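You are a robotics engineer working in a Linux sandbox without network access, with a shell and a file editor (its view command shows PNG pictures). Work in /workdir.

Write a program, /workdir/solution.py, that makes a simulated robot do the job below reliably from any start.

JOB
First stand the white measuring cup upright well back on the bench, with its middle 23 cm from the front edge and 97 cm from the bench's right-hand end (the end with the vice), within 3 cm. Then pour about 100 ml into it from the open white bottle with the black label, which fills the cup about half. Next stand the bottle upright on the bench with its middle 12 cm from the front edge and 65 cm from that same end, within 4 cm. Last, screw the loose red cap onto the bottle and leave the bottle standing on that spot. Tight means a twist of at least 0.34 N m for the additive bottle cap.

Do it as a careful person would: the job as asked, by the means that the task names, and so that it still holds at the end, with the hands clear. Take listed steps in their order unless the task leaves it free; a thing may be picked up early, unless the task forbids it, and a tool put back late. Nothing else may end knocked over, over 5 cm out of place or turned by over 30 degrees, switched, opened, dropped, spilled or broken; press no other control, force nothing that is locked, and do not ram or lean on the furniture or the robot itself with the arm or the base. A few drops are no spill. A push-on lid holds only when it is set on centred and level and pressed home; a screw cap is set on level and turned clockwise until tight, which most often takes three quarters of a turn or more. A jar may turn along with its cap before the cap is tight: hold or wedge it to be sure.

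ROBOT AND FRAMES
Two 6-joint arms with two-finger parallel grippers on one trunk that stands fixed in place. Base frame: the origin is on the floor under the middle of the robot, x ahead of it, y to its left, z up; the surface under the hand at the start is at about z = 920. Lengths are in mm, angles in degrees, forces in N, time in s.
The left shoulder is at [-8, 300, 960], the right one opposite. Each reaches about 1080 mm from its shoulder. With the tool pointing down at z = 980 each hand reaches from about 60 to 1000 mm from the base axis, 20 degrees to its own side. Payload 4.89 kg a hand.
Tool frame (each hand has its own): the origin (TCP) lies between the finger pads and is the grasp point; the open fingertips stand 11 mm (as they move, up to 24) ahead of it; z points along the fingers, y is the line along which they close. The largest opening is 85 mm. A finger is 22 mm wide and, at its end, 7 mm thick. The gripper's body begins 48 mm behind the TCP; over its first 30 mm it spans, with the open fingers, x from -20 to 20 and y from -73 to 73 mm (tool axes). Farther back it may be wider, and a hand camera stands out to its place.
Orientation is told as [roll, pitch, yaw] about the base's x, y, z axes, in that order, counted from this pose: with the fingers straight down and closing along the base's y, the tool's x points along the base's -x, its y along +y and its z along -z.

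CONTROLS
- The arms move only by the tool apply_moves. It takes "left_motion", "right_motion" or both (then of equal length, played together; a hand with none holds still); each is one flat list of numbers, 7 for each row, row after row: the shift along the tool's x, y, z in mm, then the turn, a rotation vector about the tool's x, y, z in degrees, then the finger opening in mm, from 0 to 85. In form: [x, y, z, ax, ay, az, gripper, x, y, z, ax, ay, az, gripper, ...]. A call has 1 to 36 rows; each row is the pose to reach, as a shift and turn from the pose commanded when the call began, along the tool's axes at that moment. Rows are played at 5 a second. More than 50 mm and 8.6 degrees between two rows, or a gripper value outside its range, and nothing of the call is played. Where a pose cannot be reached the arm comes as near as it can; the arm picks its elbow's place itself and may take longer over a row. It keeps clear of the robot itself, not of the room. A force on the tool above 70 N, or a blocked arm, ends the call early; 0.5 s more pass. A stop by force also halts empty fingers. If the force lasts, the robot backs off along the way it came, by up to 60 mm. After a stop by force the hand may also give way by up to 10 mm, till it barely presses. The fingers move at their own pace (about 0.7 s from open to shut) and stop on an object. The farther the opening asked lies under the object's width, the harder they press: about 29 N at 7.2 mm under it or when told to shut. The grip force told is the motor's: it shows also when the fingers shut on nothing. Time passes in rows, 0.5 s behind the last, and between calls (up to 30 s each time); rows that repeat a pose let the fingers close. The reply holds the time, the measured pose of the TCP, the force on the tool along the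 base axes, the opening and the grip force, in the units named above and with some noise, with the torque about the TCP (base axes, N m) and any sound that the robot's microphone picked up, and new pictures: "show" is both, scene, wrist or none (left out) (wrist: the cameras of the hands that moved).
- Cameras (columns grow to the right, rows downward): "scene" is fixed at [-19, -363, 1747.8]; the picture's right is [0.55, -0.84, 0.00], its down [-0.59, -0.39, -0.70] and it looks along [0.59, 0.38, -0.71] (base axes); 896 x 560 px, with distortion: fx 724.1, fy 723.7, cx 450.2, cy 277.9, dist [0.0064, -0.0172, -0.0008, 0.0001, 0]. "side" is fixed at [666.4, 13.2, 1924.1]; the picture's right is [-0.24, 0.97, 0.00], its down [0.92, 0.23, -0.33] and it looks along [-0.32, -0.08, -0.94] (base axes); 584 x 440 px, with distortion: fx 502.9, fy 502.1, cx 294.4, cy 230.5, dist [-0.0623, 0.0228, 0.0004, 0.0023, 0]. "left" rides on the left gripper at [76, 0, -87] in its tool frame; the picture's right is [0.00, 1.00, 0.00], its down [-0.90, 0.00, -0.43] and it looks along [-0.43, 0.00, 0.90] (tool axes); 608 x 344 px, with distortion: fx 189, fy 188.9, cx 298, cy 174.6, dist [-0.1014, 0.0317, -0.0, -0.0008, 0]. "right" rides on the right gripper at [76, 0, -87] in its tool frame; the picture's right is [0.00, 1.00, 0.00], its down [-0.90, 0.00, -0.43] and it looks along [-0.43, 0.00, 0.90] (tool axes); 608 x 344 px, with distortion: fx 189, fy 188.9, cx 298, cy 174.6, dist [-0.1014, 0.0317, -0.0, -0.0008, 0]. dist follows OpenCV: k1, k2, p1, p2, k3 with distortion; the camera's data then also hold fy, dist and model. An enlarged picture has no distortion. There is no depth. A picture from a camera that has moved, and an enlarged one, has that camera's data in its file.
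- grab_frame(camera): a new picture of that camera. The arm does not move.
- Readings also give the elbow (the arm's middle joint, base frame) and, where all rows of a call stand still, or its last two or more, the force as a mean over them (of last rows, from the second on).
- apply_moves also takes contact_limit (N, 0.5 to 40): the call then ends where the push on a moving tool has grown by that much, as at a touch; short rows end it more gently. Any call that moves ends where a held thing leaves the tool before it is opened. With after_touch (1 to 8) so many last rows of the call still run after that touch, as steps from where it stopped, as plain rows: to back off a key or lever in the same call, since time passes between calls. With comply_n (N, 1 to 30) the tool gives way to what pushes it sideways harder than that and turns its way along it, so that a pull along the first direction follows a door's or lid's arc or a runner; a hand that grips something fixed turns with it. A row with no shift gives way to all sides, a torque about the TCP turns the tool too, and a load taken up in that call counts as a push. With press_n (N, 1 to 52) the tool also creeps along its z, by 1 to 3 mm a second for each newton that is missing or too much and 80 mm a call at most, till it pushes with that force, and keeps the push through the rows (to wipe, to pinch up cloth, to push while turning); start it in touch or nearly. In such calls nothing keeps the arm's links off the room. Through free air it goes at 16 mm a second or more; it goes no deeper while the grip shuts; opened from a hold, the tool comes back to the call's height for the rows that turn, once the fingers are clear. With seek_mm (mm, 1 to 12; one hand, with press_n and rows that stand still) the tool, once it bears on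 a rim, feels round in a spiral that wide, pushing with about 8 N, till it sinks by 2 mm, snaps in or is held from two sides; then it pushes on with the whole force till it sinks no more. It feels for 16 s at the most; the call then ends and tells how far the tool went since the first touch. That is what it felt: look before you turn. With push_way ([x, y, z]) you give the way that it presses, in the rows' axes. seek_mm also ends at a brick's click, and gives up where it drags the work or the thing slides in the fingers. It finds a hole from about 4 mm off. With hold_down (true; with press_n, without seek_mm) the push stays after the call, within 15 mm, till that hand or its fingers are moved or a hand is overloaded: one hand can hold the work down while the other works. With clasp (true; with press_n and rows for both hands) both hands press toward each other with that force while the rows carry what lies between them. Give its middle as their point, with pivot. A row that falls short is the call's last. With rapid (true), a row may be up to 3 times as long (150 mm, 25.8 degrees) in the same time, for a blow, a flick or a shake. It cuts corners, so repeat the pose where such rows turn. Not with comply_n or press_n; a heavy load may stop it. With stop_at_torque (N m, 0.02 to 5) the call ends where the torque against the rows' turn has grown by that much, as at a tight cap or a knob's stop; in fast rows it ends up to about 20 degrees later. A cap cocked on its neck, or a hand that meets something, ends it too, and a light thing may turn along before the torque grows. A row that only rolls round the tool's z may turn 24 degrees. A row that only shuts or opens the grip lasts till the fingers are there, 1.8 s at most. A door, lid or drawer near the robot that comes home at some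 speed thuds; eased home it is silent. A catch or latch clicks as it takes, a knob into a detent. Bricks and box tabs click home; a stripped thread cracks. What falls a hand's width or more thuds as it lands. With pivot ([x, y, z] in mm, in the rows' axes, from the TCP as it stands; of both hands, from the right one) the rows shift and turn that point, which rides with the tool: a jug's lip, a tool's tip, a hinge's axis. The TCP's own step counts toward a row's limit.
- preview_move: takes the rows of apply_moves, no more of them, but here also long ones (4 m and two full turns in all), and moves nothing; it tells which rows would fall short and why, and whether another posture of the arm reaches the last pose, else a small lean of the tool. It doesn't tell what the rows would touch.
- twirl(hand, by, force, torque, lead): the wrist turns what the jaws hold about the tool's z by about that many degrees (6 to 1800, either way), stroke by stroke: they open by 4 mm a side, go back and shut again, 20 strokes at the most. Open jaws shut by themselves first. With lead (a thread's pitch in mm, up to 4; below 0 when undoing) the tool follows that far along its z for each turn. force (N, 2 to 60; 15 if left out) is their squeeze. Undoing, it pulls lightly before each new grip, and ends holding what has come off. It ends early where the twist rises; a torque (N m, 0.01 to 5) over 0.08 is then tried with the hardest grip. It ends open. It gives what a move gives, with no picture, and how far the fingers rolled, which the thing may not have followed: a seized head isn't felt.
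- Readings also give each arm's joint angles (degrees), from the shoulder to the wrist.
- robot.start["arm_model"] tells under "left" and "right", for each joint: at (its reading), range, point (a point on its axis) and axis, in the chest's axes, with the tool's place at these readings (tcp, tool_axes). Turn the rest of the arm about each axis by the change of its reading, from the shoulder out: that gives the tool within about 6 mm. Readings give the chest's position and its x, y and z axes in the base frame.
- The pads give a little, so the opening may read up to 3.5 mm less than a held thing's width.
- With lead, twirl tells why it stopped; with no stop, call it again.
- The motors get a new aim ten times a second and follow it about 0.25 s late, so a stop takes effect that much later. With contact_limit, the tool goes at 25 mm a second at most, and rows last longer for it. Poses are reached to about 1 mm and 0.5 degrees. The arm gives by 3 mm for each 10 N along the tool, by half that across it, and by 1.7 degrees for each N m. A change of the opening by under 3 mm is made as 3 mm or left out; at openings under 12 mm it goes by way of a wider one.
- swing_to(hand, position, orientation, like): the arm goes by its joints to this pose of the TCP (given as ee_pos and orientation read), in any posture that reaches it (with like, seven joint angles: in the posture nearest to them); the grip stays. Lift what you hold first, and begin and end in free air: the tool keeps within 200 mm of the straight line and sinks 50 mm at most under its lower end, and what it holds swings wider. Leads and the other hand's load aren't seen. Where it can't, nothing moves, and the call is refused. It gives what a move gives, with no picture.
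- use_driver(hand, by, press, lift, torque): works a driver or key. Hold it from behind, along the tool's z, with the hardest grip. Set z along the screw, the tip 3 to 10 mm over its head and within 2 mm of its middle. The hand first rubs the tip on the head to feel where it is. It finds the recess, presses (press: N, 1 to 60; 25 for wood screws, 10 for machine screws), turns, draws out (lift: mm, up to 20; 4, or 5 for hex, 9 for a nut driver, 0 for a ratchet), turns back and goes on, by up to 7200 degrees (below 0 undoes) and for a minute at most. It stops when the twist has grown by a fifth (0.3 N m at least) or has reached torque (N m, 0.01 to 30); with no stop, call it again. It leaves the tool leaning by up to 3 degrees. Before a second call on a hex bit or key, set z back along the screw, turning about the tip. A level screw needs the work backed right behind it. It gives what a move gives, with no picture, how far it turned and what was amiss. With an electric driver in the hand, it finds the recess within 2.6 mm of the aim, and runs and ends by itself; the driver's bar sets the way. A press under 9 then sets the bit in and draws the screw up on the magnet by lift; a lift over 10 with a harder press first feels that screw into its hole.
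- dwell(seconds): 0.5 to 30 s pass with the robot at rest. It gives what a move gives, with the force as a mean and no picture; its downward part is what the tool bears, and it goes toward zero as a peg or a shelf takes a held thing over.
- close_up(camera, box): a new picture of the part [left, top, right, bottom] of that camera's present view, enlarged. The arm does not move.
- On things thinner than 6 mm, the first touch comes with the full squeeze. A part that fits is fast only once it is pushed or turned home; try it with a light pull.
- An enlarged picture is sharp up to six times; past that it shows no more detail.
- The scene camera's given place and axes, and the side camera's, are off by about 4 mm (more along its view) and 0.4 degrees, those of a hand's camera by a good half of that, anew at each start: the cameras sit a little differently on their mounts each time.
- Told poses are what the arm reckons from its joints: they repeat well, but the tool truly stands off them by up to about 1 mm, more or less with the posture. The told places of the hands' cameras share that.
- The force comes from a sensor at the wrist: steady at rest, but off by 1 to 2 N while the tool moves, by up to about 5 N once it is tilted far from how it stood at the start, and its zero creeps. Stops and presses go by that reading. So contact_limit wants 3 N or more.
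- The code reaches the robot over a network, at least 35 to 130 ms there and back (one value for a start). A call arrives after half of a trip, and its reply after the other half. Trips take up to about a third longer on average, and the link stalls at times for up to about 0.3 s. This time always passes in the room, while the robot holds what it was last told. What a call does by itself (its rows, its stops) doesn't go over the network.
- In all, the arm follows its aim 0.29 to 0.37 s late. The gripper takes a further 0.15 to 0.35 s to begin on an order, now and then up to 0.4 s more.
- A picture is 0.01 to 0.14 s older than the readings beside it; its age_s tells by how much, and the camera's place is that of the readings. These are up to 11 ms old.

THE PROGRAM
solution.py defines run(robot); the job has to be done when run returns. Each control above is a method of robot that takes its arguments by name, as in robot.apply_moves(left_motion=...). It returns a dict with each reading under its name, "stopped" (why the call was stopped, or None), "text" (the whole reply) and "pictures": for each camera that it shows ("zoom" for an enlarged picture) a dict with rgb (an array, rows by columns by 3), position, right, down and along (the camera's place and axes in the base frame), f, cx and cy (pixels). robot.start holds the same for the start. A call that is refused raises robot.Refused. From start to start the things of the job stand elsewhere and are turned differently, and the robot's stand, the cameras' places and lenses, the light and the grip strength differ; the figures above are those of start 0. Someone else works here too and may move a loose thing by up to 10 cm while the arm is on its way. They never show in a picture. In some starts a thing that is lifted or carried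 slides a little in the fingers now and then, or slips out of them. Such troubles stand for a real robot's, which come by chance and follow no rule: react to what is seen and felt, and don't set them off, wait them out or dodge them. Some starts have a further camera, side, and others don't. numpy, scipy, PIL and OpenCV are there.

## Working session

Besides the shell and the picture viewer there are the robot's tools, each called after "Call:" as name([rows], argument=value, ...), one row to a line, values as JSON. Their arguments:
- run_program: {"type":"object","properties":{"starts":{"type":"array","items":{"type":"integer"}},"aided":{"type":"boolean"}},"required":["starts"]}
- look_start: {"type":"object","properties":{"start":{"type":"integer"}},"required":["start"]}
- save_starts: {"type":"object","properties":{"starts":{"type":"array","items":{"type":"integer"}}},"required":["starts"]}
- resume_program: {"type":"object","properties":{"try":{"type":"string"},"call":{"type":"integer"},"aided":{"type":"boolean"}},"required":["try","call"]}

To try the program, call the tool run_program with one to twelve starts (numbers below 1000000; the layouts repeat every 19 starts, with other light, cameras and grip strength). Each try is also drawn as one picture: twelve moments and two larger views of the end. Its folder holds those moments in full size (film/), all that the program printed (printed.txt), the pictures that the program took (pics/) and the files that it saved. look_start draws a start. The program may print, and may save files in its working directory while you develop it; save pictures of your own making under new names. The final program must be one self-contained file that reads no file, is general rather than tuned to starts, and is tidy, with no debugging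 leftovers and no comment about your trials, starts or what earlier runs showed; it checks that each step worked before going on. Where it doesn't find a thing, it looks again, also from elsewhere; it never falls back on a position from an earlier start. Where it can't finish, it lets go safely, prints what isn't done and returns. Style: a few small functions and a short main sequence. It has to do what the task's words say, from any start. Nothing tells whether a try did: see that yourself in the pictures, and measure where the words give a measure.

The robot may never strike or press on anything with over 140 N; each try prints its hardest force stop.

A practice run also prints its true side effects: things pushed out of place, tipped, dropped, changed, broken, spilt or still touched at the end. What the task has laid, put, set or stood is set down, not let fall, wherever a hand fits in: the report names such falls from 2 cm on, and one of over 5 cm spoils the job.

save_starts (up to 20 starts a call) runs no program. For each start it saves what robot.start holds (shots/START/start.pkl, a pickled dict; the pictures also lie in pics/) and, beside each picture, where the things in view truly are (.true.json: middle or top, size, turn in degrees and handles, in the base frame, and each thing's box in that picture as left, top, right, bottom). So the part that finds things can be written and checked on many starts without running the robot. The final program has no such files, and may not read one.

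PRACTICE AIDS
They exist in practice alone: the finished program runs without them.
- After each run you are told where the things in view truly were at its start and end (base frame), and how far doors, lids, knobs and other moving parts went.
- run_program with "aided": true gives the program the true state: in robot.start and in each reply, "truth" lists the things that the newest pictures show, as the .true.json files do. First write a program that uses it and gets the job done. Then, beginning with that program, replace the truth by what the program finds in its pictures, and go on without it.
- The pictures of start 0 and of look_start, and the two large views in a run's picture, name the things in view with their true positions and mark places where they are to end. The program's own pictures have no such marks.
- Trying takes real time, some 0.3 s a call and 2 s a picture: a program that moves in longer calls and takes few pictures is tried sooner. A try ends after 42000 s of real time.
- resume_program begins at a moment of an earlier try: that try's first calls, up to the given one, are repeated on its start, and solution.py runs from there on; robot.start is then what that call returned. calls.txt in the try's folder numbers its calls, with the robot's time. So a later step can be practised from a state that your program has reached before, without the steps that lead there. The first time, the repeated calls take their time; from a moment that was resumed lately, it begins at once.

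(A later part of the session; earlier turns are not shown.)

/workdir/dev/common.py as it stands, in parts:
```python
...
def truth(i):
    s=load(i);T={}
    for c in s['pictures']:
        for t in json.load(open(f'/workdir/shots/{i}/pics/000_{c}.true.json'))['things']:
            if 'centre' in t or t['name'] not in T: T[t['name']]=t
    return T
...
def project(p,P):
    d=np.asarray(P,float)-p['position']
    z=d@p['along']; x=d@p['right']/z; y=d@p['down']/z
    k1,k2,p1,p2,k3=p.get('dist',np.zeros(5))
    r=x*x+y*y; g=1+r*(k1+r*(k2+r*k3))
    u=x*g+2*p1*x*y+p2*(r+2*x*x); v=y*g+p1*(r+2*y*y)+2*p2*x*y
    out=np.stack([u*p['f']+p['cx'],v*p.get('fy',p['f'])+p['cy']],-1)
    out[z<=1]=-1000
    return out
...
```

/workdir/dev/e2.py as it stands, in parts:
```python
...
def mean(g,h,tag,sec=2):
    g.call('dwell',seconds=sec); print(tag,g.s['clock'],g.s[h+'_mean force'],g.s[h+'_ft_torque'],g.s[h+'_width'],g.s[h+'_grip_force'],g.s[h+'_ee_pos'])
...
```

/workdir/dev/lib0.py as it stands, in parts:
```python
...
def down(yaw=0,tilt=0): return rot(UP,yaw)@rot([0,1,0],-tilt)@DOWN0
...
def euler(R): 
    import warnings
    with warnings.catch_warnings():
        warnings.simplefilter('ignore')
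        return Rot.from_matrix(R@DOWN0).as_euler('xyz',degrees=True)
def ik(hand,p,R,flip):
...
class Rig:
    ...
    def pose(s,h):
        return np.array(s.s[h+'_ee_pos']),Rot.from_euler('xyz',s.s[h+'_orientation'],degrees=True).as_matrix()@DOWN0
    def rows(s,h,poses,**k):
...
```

```bash
cd /workdir/dev; cat > sol.py <<'E'
"""Stand the measuring cup on its spot, pour 100 ml into it, stand the bottle on its spot and cap it.

Poses are 4 x 4 matrices in the base frame, in mm. A thing's pose has its origin in the middle of its foot and z
along its axis. Things are found by matching their outlines in the pictures of the hand cameras.
"""
import cv2
import numpy as np
from scipy.sparse.csgraph import dijkstra
from scipy.spatial.transform import Rotation

BENCH_Z = 920.0
TRAVEL_Z = 1300.0
SPOTS = {"cup": (230, 970), "bottle": (120, 650)}  # from the front edge and from the right-hand end
PORTION = 100.0  # ml
TIGHT = 0.5  # N m
LIFT = 25.0  # things are carried this high over the bench
WALL = 2.0
SHAPES = {"cup": [(28, 0), (36, 80)],  # (radius, height) from the foot up
          "bottle": [(32, 0), (32, 150), (16, 180), (16, 200)],
          "neck": [(16, 180), (16, 200)],
          "cap": [(18.2, 0), (18.2, 17)]}
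GRASP_HEIGHT = {"cup": 60, "bottle": 100, "cap": 22}
JAWS = {"cup": (85, 64), "bottle": (85, 0), "cap": (60, 0)}  # open and shut
MAY_SLIDE = {"cup": 12, "bottle": 20, "cap": 8}
WAY_IN = {"cup": [(0, 190), (0, 110), (0, 65), (0, 0)],  # (back, up) from the grasp
          "bottle": [(105, 210), (105, 0), (60, 0), (0, 0)],
          "cap": [(0, 230), (0, 120), (0, 55)]}
X, Y, Z = np.eye(3)
DOWN = np.diag([-1.0, 1.0, -1.0, 1.0])
LEVEL = np.array([[0.0, 0, 1, 0], [0, -1, 0, 0], [1, 0, 0, 0], [0, 0, 0, 1]])


class Trouble(Exception):
    """A step cannot be finished."""


class Slipped(Trouble):
    """The held thing is no longer safe in the fingers."""


# Geometry

def shift(x=0.0, y=0.0, z=0.0):
    offsets = np.stack(np.broadcast_arrays(x, y, z), -1)
    pose = np.tile(np.eye(4), offsets.shape[:-1] + (1, 1))
    pose[..., :3, 3] = offsets
    return pose


def turn(axis, degrees):
    pose = shift(np.zeros_like(degrees))
    pose[..., :3, :3] = Rotation.from_rotvec(np.multiply.outer(degrees, axis), degrees=True).as_matrix()
    return pose


def rotation_vector(pose):
    return Rotation.from_matrix(pose[:3, :3]).as_rotvec(degrees=True)


def standing(place, height=0.0, heading=0.0):
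    return shift(place[..., 0], place[..., 1], BENCH_Z + height) @ turn(Z, heading)


def ring(radius, height, angle):
    radius, height, angle = np.broadcast_arrays(radius, height, angle)
    return np.stack([radius * np.cos(angle), radius * np.sin(angle), height], -1)


def lattice(centre, reach, step):
    axes = [middle + np.arange(-int(far / step), int(far / step) + 1) * step for middle, far in zip(centre, reach)]
    return np.stack(np.meshgrid(*axes), -1).reshape(-1, len(axes))


def distance(a, b):
    return np.linalg.norm(a - b, axis=-1)


def joint_angles(side, pose):
    """The arm's joint angles for a pose, with the wrist above a level tool; None where it is out of reach."""
    mirror = np.array([1, 1 if side == "right" else -1, 1])
    x, _, z, position = (pose[:3].T * mirror)
    wrist = position - 242 * z - (60, -420, 960)
    if np.hypot(*wrist[:2]) < 160:
        return None
    heading = np.arctan2(wrist[1], wrist[0]) - np.arcsin(134 / np.hypot(*wrist[:2]))
    ahead = np.array([np.cos(heading), np.sin(heading), 0])
    across = np.cross(Z, ahead)
    link = np.cross(z, across) * (1 if z[2] < -0.7 else -1)
    link /= np.linalg.norm(link)
    out, up = (wrist - 100 * link) @ ahead, (wrist - 100 * link)[2]
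    bend = (out ** 2 + up ** 2 - 425 ** 2 - 392 ** 2) / (2 * 425 * 392)
    if abs(bend) > 0.97:
        return None
    elbow = np.arccos(bend)
    shoulder = np.arctan2(out, up) - np.arctan2(392 * np.sin(elbow), 425 + 392 * bend)
    pitch = (shoulder + elbow + np.arctan2(link[2], link @ ahead) + 1.3) % (2 * np.pi) - 1.3
    swivel = np.arctan2(z @ np.cross(across, link), z @ across)
    roll = np.arctan2(np.cross(x, link) @ z, -link @ x)
    angles = np.degrees([heading, shoulder, 0, elbow, pitch, swivel, roll])
    return angles if 20 < abs(angles[5]) < 165 and abs(angles[6]) < 170 else None


# Seeing

def project(picture, points):
    """Pixels of base-frame points; far outside the picture for points that the camera cannot see."""
    axes = np.stack([picture["right"], picture["down"], picture["along"]], 1)
    x, y, z = np.moveaxis((points - picture["position"]) @ axes, -1, 0)
    x, y = x / np.maximum(z, 1), y / np.maximum(z, 1)
    k1, k2, p1, p2, k3 = picture.get("dist", np.zeros(5))
    rr = np.minimum(x * x + y * y, 6)
    gain = 1 + rr * (k1 + rr * (k2 + rr * k3))
    u = (x * gain + 2 * p1 * x * y + p2 * (rr + 2 * x * x)) * picture["f"] + picture["cx"]
    v = (y * gain + 2 * p2 * x * y + p1 * (rr + 2 * y * y)) * picture.get("fy", picture["f"]) + picture["cy"]
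    return np.where((z > 1) & (rr < 6), u, -1000).astype(np.float32), v.astype(np.float32)


def sample(picture, mix, points):
    """A mix of the logarithms of red, green and blue at a 2-D array of points; NaN outside the picture."""
    if mix not in picture:
        picture[mix] = np.log(cv2.GaussianBlur(picture["rgb"].astype(np.float32), (0, 0), 0.7) + 8) @ np.float32(mix)
    return cv2.remap(picture[mix], *project(picture, points), cv2.INTER_LINEAR, borderValue=np.nan)


def outline(name, eyes, gap):
    """Points just inside and just outside the thing's edges as seen from each eye, all in the thing's frame."""
    profile = SHAPES[name]
    bearing = np.arctan2(eyes[:, 1:2], eyes[:, :1])
    away, eye_z = np.hypot(eyes[:, :1], eyes[:, 1:2]) + 1e-6, eyes[:, 2:]
    edges, halves = [], []
    for (r0, z0), (r1, z1) in zip(profile, profile[1:]):
        halves.append(np.arccos(np.clip((r0 + (r1 - r0) / (z1 - z0) * (eye_z - z0)) / away, -1, 1)))
        along = np.linspace(0.05, 0.95, int(np.clip((z1 - z0) / 5, 5, 14)))
        edges += [(r0 + (r1 - r0) * along, z0 + (z1 - z0) * along, bearing + side * halves[-1], 0) for side in (-1, 1)]
    top, height = profile[-1]
    arc = np.linspace(-0.9, 0.9, 12 if name == "bottle" else 24)
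    if name != "neck":
        edges.append((*profile[0], bearing + arc[::2] * halves[0], -1))
    crest = np.where(eye_z > height, np.pi + arc * (np.pi - halves[-1]), arc * halves[-1])
    edges.append((top, height, bearing + crest, 1))
    sideways = np.clip(1 - np.abs(eye_z - height) / away, 0, 1)
    inside = [ring(r - gap, z - gap * end * sideways, angle) for r, z, angle, end in edges]
    outside = [ring(r + gap, z + gap * end * sideways, angle) for r, z, angle, end in edges]
    if name != "cap":
        round_rim = bearing + np.linspace(-np.pi, np.pi, len(arc) * 3 // 2, endpoint=False)
        inside.append(ring(top - WALL / 2, height, round_rim))
        outside.append(ring(top - WALL - gap, height, round_rim))
    return np.concatenate(inside, 1), np.concatenate(outside, 1)


def match(picture, name, poses, gap):
    """How well the picture shows the thing at each of these poses, from -1 to 1."""
    axes, feet = poses[:, :3, :3], poses[:, None, :3, 3]
    mix = (1, -1.6, 0.6) if name == "cap" else (0, 0, 1)
    inside, outside = (sample(picture, mix, points @ axes.transpose(0, 2, 1) + feet)
                       for points in outline(name, ((picture["position"] - feet) @ axes)[:, 0], gap))
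    return np.nan_to_num(np.tanh(4 * (inside - outside))).mean(1)


def fit(pictures, name, poses_of, centre, reach, step=6.0):
    """The values within reach of the centre whose pose matches the pictures best, and the score of that match."""
    best_score = -1.0
    for gap in (4.0, 2.0, 1.0):
        trials = lattice(centre, reach, step)
        scores = np.mean([match(picture, name, poses_of(trials), gap) for picture in pictures], 0)
        centre, best_score = trials[np.argmax(scores)], max(best_score, scores.max())
        reach, step = np.full(len(centre), step * 1.05), step / 3
    return np.average(trials, 0, np.exp((scores - scores.max()) / 0.015)), best_score


def wood_steps(picture, xs, ys):
    """Steps from the cool floor to the warm wood, along x and along y, on a grid in the bench's plane."""
    x, y = np.meshgrid(xs, ys, indexing="ij")
    warmth = np.minimum(sample(picture, (1, 0, -1), np.stack([x, y, np.full(x.shape, BENCH_Z)], -1)), 0.55)
    return [np.nan_to_num(np.tanh(5 * (np.roll(warmth, -3, axis) - np.roll(warmth, 3, axis)))) for axis in (0, 1)]


def clear_peak(scores, places):
    if scores.max() < 0.25:
        raise Trouble("the bench's edges were not found")
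    weights = np.maximum(scores - 0.7 * scores.max(), 0) * (np.abs(places - places[np.argmax(scores)]) < 10)
    return np.average(places, weights=weights)


def front_edge(picture, y):
    xs = np.arange(200.0, 640.0, 1.5)
    return np.array([clear_peak(wood_steps(picture, xs, np.arange(y - 120, y + 120, 1.5))[0].mean(1), xs), y])


def bench_frame(right_view, left_view):
    """The bench's front right corner, and its directions to the back and to the left."""
    near, far = front_edge(right_view, -600), front_edge(left_view, 300)
    ys = np.arange(-1100.0, -450.0, 1.5)
    along_x, along_y = wood_steps(right_view, near[0] + np.arange(-6, 40, 1.5), ys)
    edge_begins = np.convolve(along_x[3:6].mean(0), np.repeat([1, -1], 60) / 60, "same")
    end = clear_peak(along_y[8:].mean(0) * np.maximum(edge_begins, 0), ys)
    left = (far - near) / distance(far, near)
    return near + left * (end - near[1]), np.array([[left[1], -left[0]], left])


class Gauge:
    """Reads the cup's content where the liquid changes the look of the far inner wall."""
    HEIGHTS = np.arange(0.0, 72.0, 0.5)

    def __init__(self, hand, place):
        self.hand, self.middle = hand, np.array([*place, BENCH_Z + 50])
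        picture = hand.close_up(self.middle, 60)
        foot, score = fit([picture], "cup", lambda at: standing(at, at[:, 2]), (*place, 0), (12, 12, 3), 3)
        if score < 0.3:
            raise Trouble("the cup cannot be seen well enough to pour")
        bearing = np.arctan2(*(place - picture["position"][:2])[::-1]) + np.radians(np.arange(-66, 67, 2))
        heights = self.HEIGHTS[:, None]
        self.wall = ring(self.radius(heights), heights, bearing) + foot + BENCH_Z * Z
        self.empty = sample(picture, (0, 0.5, 0.5), self.wall)

    @staticmethod
    def radius(height):
        return np.interp(height, *np.transpose(SHAPES["cup"])[::-1]) - WALL

    def volume(self):
        change = sample(self.hand.close_up(self.middle, 60), (0, 0.5, 0.5), self.wall) - self.empty
        steps = np.abs(np.nanmedian(change[4:] - change[:-4], 1))
        if steps.max() < 0.04:
            return 0.0
        level = self.HEIGHTS[np.argmax(steps) + 2]
        return np.pi * self.radius((level + WALL) / 2) ** 2 * max(level - WALL, 0) / 1000


# Moving

class Hand:
    """One arm with its gripper and camera, and what it holds."""

    def __init__(self, robot, side):
        self.robot, self.side, self.reply = robot, side, robot.start
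        self.lens = dict(robot.start["pictures"][side])
        self.mount = np.linalg.inv(self.pose) @ self.camera_pose()
        self.opening, self.load, self.hold, self.first_hold = 85, None, None, None

    def camera_pose(self):
        return np.vstack([np.transpose([self.lens[key] for key in ("right", "down", "along", "position")]), np.eye(4)[3]])

    def read(self, key):
        return self.reply[f"{self.side}_{key}"]

    @property
    def pose(self):
        roll, pitch, yaw = self.read("orientation")
        return shift(*self.read("ee_pos")) @ turn(Z, yaw) @ turn(Y, pitch) @ turn(X, roll) @ DOWN

    @property
    def is_level(self):
        return self.pose[2, 2] > -0.7

    def follow(self, poses, **options):
        """Play the poses as rows. Only a call with a contact limit may end early; tells whether it did."""
        origin = self.pose
        for first in range(0, len(poses), 36):
            steps = [np.linalg.inv(origin) @ pose for pose in poses[first:first + 36]]
            rows = [float(value) for step in steps for value in (*step[:3, 3], *rotation_vector(step), self.opening)]
            self.reply = self.robot.apply_moves(**{f"{self.side}_motion": rows}, **options)
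            stop = self.reply["stopped"]
            if stop and "as was asked" in stop:
                return True
            if stop:
                raise (Slipped if self.load else Trouble)(f"the {self.side} hand was stopped: {stop}")
            origin = origin @ steps[-1]
        return False

    def move(self, goal, speed=240.0, **options):
        start = self.pose
        step = np.linalg.inv(start) @ goal
        spin = rotation_vector(step)
        count = int(max(np.linalg.norm(step[:3, 3]) / speed * 5, np.linalg.norm(spin) / 8)) + 1
        parts = np.arange(1, count + 1) / count
        return self.follow([start @ shift(*step[:3, 3] * part) @ turn(spin, part) for part in parts], **options)

    def rise(self, height):
        self.move(shift(z=max(height - self.pose[2, 3], 0)) @ self.pose)

    def jaws(self, opening):
        self.opening = opening
        self.follow([self.pose] * 2)

    def park(self, attitude):
        """Go up and to the arm's own side, and there point the tool down or level."""
        self.rise(TRAVEL_Z)
        home = shift(470, 300 if self.side == "left" else -400, TRAVEL_Z)
        if self.is_level == (attitude is LEVEL):
            self.move(home @ attitude)
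            return
        self.move(home @ (LEVEL if self.is_level else DOWN))
        orientation = [0.0, -90.0, 0.0] if attitude is LEVEL else [0.0, 0.0, 0.0]
        self.reply = self.robot.swing_to(hand=self.side, position=home[:3, 3].tolist(), orientation=orientation,
                                         like=joint_angles(self.side, home @ attitude).tolist())

    def look(self):
        return self.robot.grab_frame(camera=self.side)["pictures"][self.side]

    def close_up(self, point, radius):
        camera = dict(self.lens, **dict(zip(("right", "down", "along", "position"), (self.pose @ self.mount)[:3].T)))
        pixel = np.array(project(camera, point))
        half = radius * camera["f"] / distance(point, camera["position"])
        box = np.clip([pixel - half, pixel + half], 0, camera["rgb"].shape[1::-1]).astype(int)
        return self.robot.close_up(camera=self.side, box=box.ravel().tolist())["pictures"]["zoom"]

    def grip(self, name, pose):
        """Shut the fingers on the thing that stands at this pose."""
        self.jaws(JAWS[name][1])
        width = 2 * np.interp(GRASP_HEIGHT[name], *np.transpose(SHAPES[name])[::-1])
        if abs(self.read("width") + 1 - width) > 5:
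            raise Slipped(f"the fingers missed the {name}")
        self.load = name
        self.hold = self.first_hold = np.linalg.inv(self.pose) @ pose
        self.watch_load()

    def watch_load(self):
        """See how the load now lies between the pads, in which it can slide and turn."""
        def holds(values):
            return shift(values[..., 0], 0, values[..., 1]) @ turn(Y, values[..., 2]) @ self.first_hold

        pose = self.pose
        picture = self.look() if self.load != "cap" else self.close_up(pose[:3, 3] + 14 * pose[:3, 2], 32)
        reach = (30, 9, 9) if self.is_level else (9, 27, 9)
        values, score = fit([picture], self.load, lambda at: pose @ holds(at), (0, 0, 0), reach, 3)
        self.hold = holds(values)
        if score < 0.15 or np.hypot(*values[:2]) > MAY_SLIDE[self.load] or abs(values[2]) > 9:
            raise Slipped(f"the {self.load} slipped in the fingers")

    def tool_for(self, load_pose):
        return load_pose @ np.linalg.inv(self.hold)

    def carry(self, load_pose, speed=120.0):
        self.move(self.tool_for(load_pose), speed)
        self.watch_load()


class Bench:
    """The two hands, and what they have seen: the bench's frame and where its things stand."""

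    def __init__(self, robot):
        self.left, self.right = Hand(robot, "left"), Hand(robot, "right")
        self.corner, self.axes, self.places = None, None, {}

    def spot(self, back, left):
        return self.corner + np.array([back, left]) @ self.axes

    def in_place(self, name):
        return distance(self.places[name], self.spot(*SPOTS[name])) < 12

    def views(self, nudge):
        """Pictures from high over the bench, by each free hand that points down."""
        hands = [hand for hand in (self.right, self.left) if not hand.load]
        for hand in hands:
            if hand.pose[2, 3] < TRAVEL_Z - 100 or hand.is_level:
                hand.park(LEVEL if hand.is_level else DOWN)
        pictures = []
        for hand in hands:
            tour = [(580, 170), (500, 400)] if hand is self.left else [(580, -230), (500, -580)]
            for x, y in [] if hand.is_level else tour:
                hand.move(shift(x + nudge, y - nudge, TRAVEL_Z) @ DOWN)
                pictures.append(hand.look())
        return pictures

    def locate(self, *names):
        """Look over the whole bench for these things, from other places too if need be."""
        for nudge in (0, -50, 50):
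            pictures = self.views(nudge)
            try:
                if self.corner is None:
                    self.corner, self.axes = bench_frame(pictures[1], pictures[3])
                for name in names:
                    self.places[name], score = fit(pictures, name, standing, self.spot(240, 700), (222, 480))
                    if score < 0.17:
                        raise Trouble(f"the {name} was not found")
                return
            except Trouble as trouble:
                reason = trouble
        raise reason

    def clearance(self, name, tools):
        """The gap between the other things and the gripper with the named thing, for each of these tool poses."""
        level = np.ravel(tools[..., 2, 2])[0] > -0.7
        parts = [(0, 0, 0, SHAPES[name][0][0] + 8, 0)]  # a ball in the tool's frame, and how low it reaches
        if level:
            parts += [(0, y, z, 30, 60) for y in (-45, 45) for z in (-15, -70)] + [(0, 0, -140, 50, 50)]
        else:
            parts += [(0, -52, 0, 25, 40), (0, 52, 0, 25, 40), (0, 0, 0, 42, 90), (80, 0, 0, 28, 90)]
        gaps = [distance((tools @ (x, y, z, 1))[..., :2], place) - radius - max(SHAPES[other])[0]
                for x, y, z, radius, low in parts for other, place in self.places.items()
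                if other != name and SHAPES[other][-1][1] > low]
        return np.min(gaps, 0)


def way_in(name, grasp):
    return [shift(z=up) @ grasp @ shift(z=-back) for back, up in WAY_IN[name]]


def choose_heading(bench, hand, name, places, liked=0.0):
    """The heading at which the hand reaches the thing at all these places with most room; None if there is none."""
    def merit(heading):
        poses = [pose for place in places for pose in way_in(name, grasp_pose(hand, name, place, heading))]
        if any(joint_angles(hand.side, pose) is None for pose in poses):
            return -np.inf
        return min(bench.clearance(name, np.array(poses)).min(), 30) - 0.08 * abs(heading - liked)

    best = max(np.arange(-60.0, 61, 5) if name == "bottle" else np.arange(-135.0, 136, 15), key=merit)
    return best if merit(best) > -10 else None


def grasp_pose(hand, name, place, heading):
    if name != "bottle":
        return standing(place, GRASP_HEIGHT[name], heading) @ DOWN
    return standing(place, GRASP_HEIGHT[name] + (15 if hand.side == "left" else 0), heading) @ LEVEL


def back_off(hand, name):
    back, up = WAY_IN[name][0]
    if back:
        hand.move(hand.pose @ shift(z=-70))
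    hand.rise(BENCH_Z + GRASP_HEIGHT[name] + up)


def pick(bench, hand, name, liked=0.0):
    """Close in on the thing, looking again at every step of the way, and grip it. Returns the grasp's heading."""
    hand.opening, step = JAWS[name][0], 0
    for _ in range(20):
        place = bench.places[name]
        if step == 0:
            heading = choose_heading(bench, hand, name, [place], liked)
            if heading is None:
                raise Slipped(f"the {hand.side} hand cannot get at the {name}")
        poses = way_in(name, grasp_pose(hand, name, place, heading))
        hand.move(poses[step], 240 if step < 2 else 120)
        picture = hand.close_up(standing(place, 9)[:3, 3], 60) if name == "cap" and step == 2 else hand.look()
        seen, score = fit([picture], name, standing, place, (132, 132))
        if score > 0.22:
            bench.places[name] = seen
        if score <= 0.22 or distance(seen, place) > 20:
            if step:
                hand.move(poses[min(step, 1)])
                hand.move(poses[0])
            if score <= 0.22:
                bench.locate(name)
            step = 0
        elif distance(seen, place) < 8:
            step += 1
        if step == len(poses):
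            hand.move(grasp_pose(hand, name, seen, heading), 100)
            hand.grip(name, standing(seen, 0, heading))
            return heading
    raise Trouble(f"the {name} does not stay still")


def route(bench, hand, goal, heading):
    """Waypoints that take the load round the other things, keeping to the bench's clear front strip where it can."""
    start = (hand.pose @ hand.hold)[:2, 3]
    nodes = np.vstack([start, goal, bench.corner + lattice((110, 740), (90, 330), 30) @ bench.axes])
    parts = np.linspace(0, 1, 25)[:, None]
    spots = nodes[:, None, None] * (1 - parts) + nodes[:, None] * parts
    cells, index = np.unique(np.round(spots / 6) @ (6, 6j), return_inverse=True)
    cells = np.stack([cells.real, cells.imag], -1)
    tight = np.maximum(30 - bench.clearance(hand.load, hand.tool_for(standing(cells, LIFT, heading))), 0)
    deep = np.maximum((cells - bench.corner) @ bench.axes[0] - 200, 0)
    cost = distance(nodes[:, None], nodes) * (1 + tight ** 2 / 20 + deep / 8)[index].reshape(spots.shape[:3]).mean(-1)
    before = dijkstra(cost + 40, indices=1, return_predecessors=True)[1]
    path = [0]
    while path[-1] != 1:
        path.append(before[path[-1]])
    return [a + (b - a) * part for a, b in zip(nodes[path], nodes[path[1:]])
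            for part in np.linspace(0, 1, int(distance(a, b) / 250) + 2)[1:]]


def load_heading(hand):
    return rotation_vector(hand.pose @ hand.hold)[2]


def transport(bench, hand, goal, heading=None):
    """Lift the load a little and carry it to the goal, turning it to the heading on the last leg."""
    first = load_heading(hand)
    waypoints = route(bench, hand, goal, first)
    hand.carry(standing((hand.pose @ hand.hold)[:2, 3], LIFT, first))
    for place in waypoints[:-1]:
        hand.carry(standing(place, LIFT, first))
    hand.carry(standing(goal, LIFT, first if heading is None else heading))


def lower(bench, hand):
    """Lower the load till the bench bears it."""
    name, place = hand.load, (hand.pose @ hand.hold)[:2, 3]
    bench.places[name] = place
    return hand.move(hand.tool_for(standing(place, -12, load_heading(hand))), contact_limit=4)


def let_go(bench, hand, name):
    """Set down what the hand holds where it is, open the fingers and draw back."""
    if hand.load and hand.read("width") > SHAPES[name][0][0]:
        try:
            lower(bench, hand)
        except Slipped as slip:
            print(slip)
    hand.load = None
    hand.jaws(JAWS[name][0])
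    back_off(hand, name)


def check_place(bench, hand, name):
    """Look whether the thing stands upright on its spot."""
    seen, score = fit([hand.look()], name, standing, bench.places[name], (132, 132))
    if score > 0.22:
        bench.places[name] = seen
    else:
        bench.locate(name)
    return bench.in_place(name)


# The job

def stand_cup(bench):
    goal = bench.spot(*SPOTS["cup"])
    for _ in range(6):
        heading = choose_heading(bench, bench.left, "cup", [bench.places["cup"], goal])
        hand, target = (bench.right, bench.spot(90, 900)) if heading is None else (bench.left, goal)
        try:
            pick(bench, hand, "cup", heading or 0.0)
            transport(bench, hand, target)
        except Slipped as slip:
            print(slip)
        let_go(bench, hand, "cup")
        if check_place(bench, hand, "cup"):
            return
        if hand is bench.right or choose_heading(bench, hand, "cup", [bench.places["cup"], goal]) is None:
            hand.park(DOWN)
    raise Trouble("the cup does not stand on its spot")


def pouring(cup, tilt):
    """The bottle's pose at this tilt: it leans to the left, with its lip low over the cup."""
    lip, length = SHAPES["bottle"][-1]
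    sin, cos = np.sin(np.radians(tilt)), np.cos(np.radians(tilt))
    height = max(length * cos + lip * sin + LIFT, SHAPES["cup"][-1][1] + 19 + 50 * max(cos, 0))
    short = np.interp(tilt, (0, 50), (90, 6))
    return standing(cup, height, -8.0) @ shift(y=-short) @ turn(X, -tilt) @ shift(0, -lip, -length)


def tip(hand, cup, start, end, pace=5.0):
    tilts = np.linspace(start, end, int(abs(end - start) / pace) + 2)[1:]
    hand.follow([hand.tool_for(pouring(cup, tilt)) for tilt in tilts])
    return end


def meter(hand, cup, gauge):
    """Tilt the bottle by the flow that the gauge shows, more gently towards the end, till the portion is in the cup."""
    tilt, volume = tip(hand, cup, 0, 56), gauge.volume()
    try:
        flow = 0.0
        while volume < PORTION - 6:
            hand.watch_load()
            if tilt > 115:
                raise Trouble(f"the bottle gave only {volume:.0f} ml")
            wanted = np.interp(PORTION - volume, (10, 45, 95, 100), (6, 13, 13, 20))
            before, since = volume, hand.reply["clock"]
            tilt = tip(hand, cup, tilt, tilt + np.clip(0.1 * (wanted - flow), -2, 2))
            volume = gauge.volume()
            flow = max(volume - before, 0) / (hand.reply["clock"] - since)
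            if volume + 0.8 * flow > PORTION - 2:
                tip(hand, cup, tilt, tilt - 10)
                tilt, volume, flow = tilt - 10, gauge.volume(), 0.0
    finally:
        tip(hand, cup, tilt, 0)


def pour(bench):
    hand, watcher = bench.right, bench.left
    hand.park(LEVEL)
    gauge = None
    for _ in range(6):
        try:
            pick(bench, hand, "bottle")
            watcher.move(shift(46, 120) @ standing(bench.places["cup"], 180) @ DOWN)
            cup = bench.places["cup"]
            gauge = gauge or Gauge(watcher, cup)
            transport(bench, hand, pouring(cup, 0)[:2, 3], -8.0)
            meter(hand, cup, gauge)
        except Slipped as slip:
            print(slip)
            let_go(bench, hand, "bottle")
        volume = gauge.volume() if gauge else 0.0
        if volume > PORTION - 10:
            print(f"the cup holds about {volume:.0f} ml")
            return
    raise Trouble("the portion could not be poured")


def stand_bottle(bench):
    hand = bench.right
    for _ in range(5):
        try:
            if not hand.load:
                pick(bench, hand, "bottle")
            transport(bench, hand, bench.spot(*SPOTS["bottle"]), 0.0)
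        except Slipped as slip:
            print(slip)
        let_go(bench, hand, "bottle")
        if check_place(bench, hand, "bottle"):
            hand.park(DOWN)
            return
    raise Trouble("the bottle does not stand on its spot")


def hold_bottle(bench):
    hand = bench.left
    hand.park(LEVEL)
    for _ in range(4):
        try:
            pick(bench, hand, "bottle", -45.0)
            if not bench.in_place("bottle"):
                transport(bench, hand, bench.spot(*SPOTS["bottle"]), -45.0)
                lower(bench, hand)
            return
        except Slipped as slip:
            print(slip)
            let_go(bench, hand, "bottle")
    raise Trouble("the bottle could not be held")


def sight_neck(bench, hand):
    """The middle of the bottle's mouth, seen from where the hand will also see the cap, so that errors cancel."""
    mouth = standing(bench.places["bottle"], 200)
    hand.move(shift(z=70) @ mouth @ DOWN)
    place, _ = fit([hand.close_up(mouth[:3, 3], 45)], "neck", standing, bench.places["bottle"], (15, 15), 3)
    hand.move(standing(place, 200 + 14) @ DOWN, 120)
    place, score = fit([hand.close_up(mouth[:3, 3], 32)], "neck", standing, place, (9, 9), 3)
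    hand.rise(mouth[2, 3] + 55)
    if score < 0.2:
        raise Trouble("the bottle's mouth was not found")
    return place


def screw_cap(bench):
    hand = bench.right
    hold_bottle(bench)
    hand.opening = JAWS["cap"][0]
    neck = sight_neck(bench, hand)
    heading = pick(bench, hand, "cap")
    hand.carry(standing(bench.places["cap"], 225, heading), 200)
    hand.carry(standing(neck, 225), 200)
    hand.carry(standing(neck, 209))
    touched = hand.move(hand.tool_for(standing(neck, 194)), 15, contact_limit=5)
    hand.load = None
    hand.reply = hand.robot.twirl(hand=hand.side, by=720, force=20, torque=TIGHT, lead=3)
    print(touched, hand.reply["fingers rolled"], hand.reply["stopped"])
    hand.opening = JAWS["cap"][0]
    hand.park(DOWN)
    bench.left.load = None
    let_go(bench, bench.left, "bottle")


def run(robot):
    bench = Bench(robot)
    bench.locate("cup", "bottle", "cap")
    for step in (stand_cup, pour, stand_bottle, screw_cap):
        step(bench)
E
cat > hook.py <<'E'


# ---- dev hook
import sys, os, pickle, time, traceback
np.set_printoptions(precision=1, suppress=True, linewidth=200)
START = int(os.getcwd().split('start')[-1]) if 'start' in os.getcwd() else -1
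NAMES = {'measuring cup': 'cup', 'additive bottle': 'bottle', 'additive bottle cap': 'cap'}
class Spy:
    def __init__(s, r): s.r, s.start, s.Refused, s.n, s.clock, s.W, s.last = r, r.start, r.Refused, 0, 0, {}, r.start
    def __getattr__(s, name):
        def call(**k):
            out = getattr(s.r, name)(**k); s.n += 1; s.clock = out.get('clock', s.clock)
            if 'clock' in out: s.last = out
            for t in out.get('truth', []):
                if t['name'] in NAMES: s.W[NAMES[t['name']]] = (np.array(t['centre']), t['tilt'])
            if out.get('stopped'): log('STOP', name, out['stopped'])
            return out
        return call
def log(*a): print(f'[{SPY.n} {SPY.clock:.1f}]', *a, flush=True)
_fit, _vol, _run, _tip, _route = fit, Gauge.volume, run, tip, route
def fit(pictures, name, poses_of, centre, reach, step=6.0):
    t = time.process_time(); v, s = _fit(pictures, name, poses_of, centre, reach, step); t = time.process_time() - t
    P = poses_of(v[None])[0]; base = 'bottle' if name == 'neck' else name; e = ''
    if base in SPY.W:
        c = (P @ [0, 0, {'cup': 40, 'bottle': 100, 'cap': 9}[base], 1])[:3]
        e = f'err {c - SPY.W[base][0]} tilt {np.degrees(np.arccos(min(P[2,2],1))):.1f}/{SPY.W[base][1]}'
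    log('fit', sys._getframe(1).f_code.co_name, name, v, f'{s:.2f}', e, f't{t:.2f}'); return v, s
def _volume(self):
    v = _vol(self); log(f'vol {v:.1f}', 'Fz', SPY.last['right_ft_force'][2]); return v
Gauge.volume = _volume
def tip(hand, cup, start, end, *a):
    log(f'tip {start:.1f} -> {end:.1f}'); return _tip(hand, cup, start, end, *a)
def route(*a):
    t = time.process_time(); r = _route(*a); log('route', np.array(r).tolist() and np.round(r).tolist(), f't{time.process_time()-t:.2f}'); return r
def run(robot):
    global SPY
    SPY = Spy(robot); out = sys.stdout; sys.stdout = open('out.txt', 'w'); t = time.time()
    try: _run(SPY)
    except Exception: traceback.print_exc(file=sys.stdout)
    log('end wall', round(time.time() - t)); sys.stdout = out
    print(''.join(l for l in open('out.txt') if not l.startswith('['))[-500:], 'sim', SPY.clock, 'wall', round(time.time() - t))
E
cat > t_geo.py <<'E'
from common import load,logs
exec(open('sol.py').read())
import lib0,time,collections
np.set_printoptions(precision=2,suppress=True,linewidth=160)
print(lib0.euler(lib0.level(0)), (turn(Y,-90.)@DOWN).round(2), (turn(Z,180.)@turn(Y,90.)@DOWN).round(2))
for side in('left','right'):
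  for A,R,f in((DOWN,lib0.down(20),False),(LEVEL,lib0.level(20),True)):
    p=shift(470,300 if side=='left' else -400,1300)@turn(Z,20.)@A
    print(joint_angles(side,p),lib0.ik(side,p[:3,3],R,f))
E
python3 t_geo.py
```

```text
[180.  90.   0.] [[-0.  0.  1.  0.]
 [ 0.  1.  0.  0.]
 [-1.  0. -0.  0.]
 [ 0.  0.  0.  1.]] [[ 0. -0.  1.  0.]
 [-0. -1. -0.  0.]
 [ 1.  0. -0.  0.]
 [ 0.  0.  0.  1.]]
[-1.97 -7.05  0.   72.92 65.88 90.   18.03] [-1.97 -7.05  0.   72.92 65.88 90.   18.03]
[  18.58  -20.95    0.    104.64   -6.31 -128.58    0.  ] [  18.58  -20.95    0.    104.64   -6.31 -128.58    0.  ]
[-16.26  -9.3    0.    74.8   65.5   90.   -36.26] [-16.26  -9.3    0.    74.8   65.5   90.   -36.26]
None [-62.92 -34.76   0.   111.36 -13.4   -7.08   0.  ]
```

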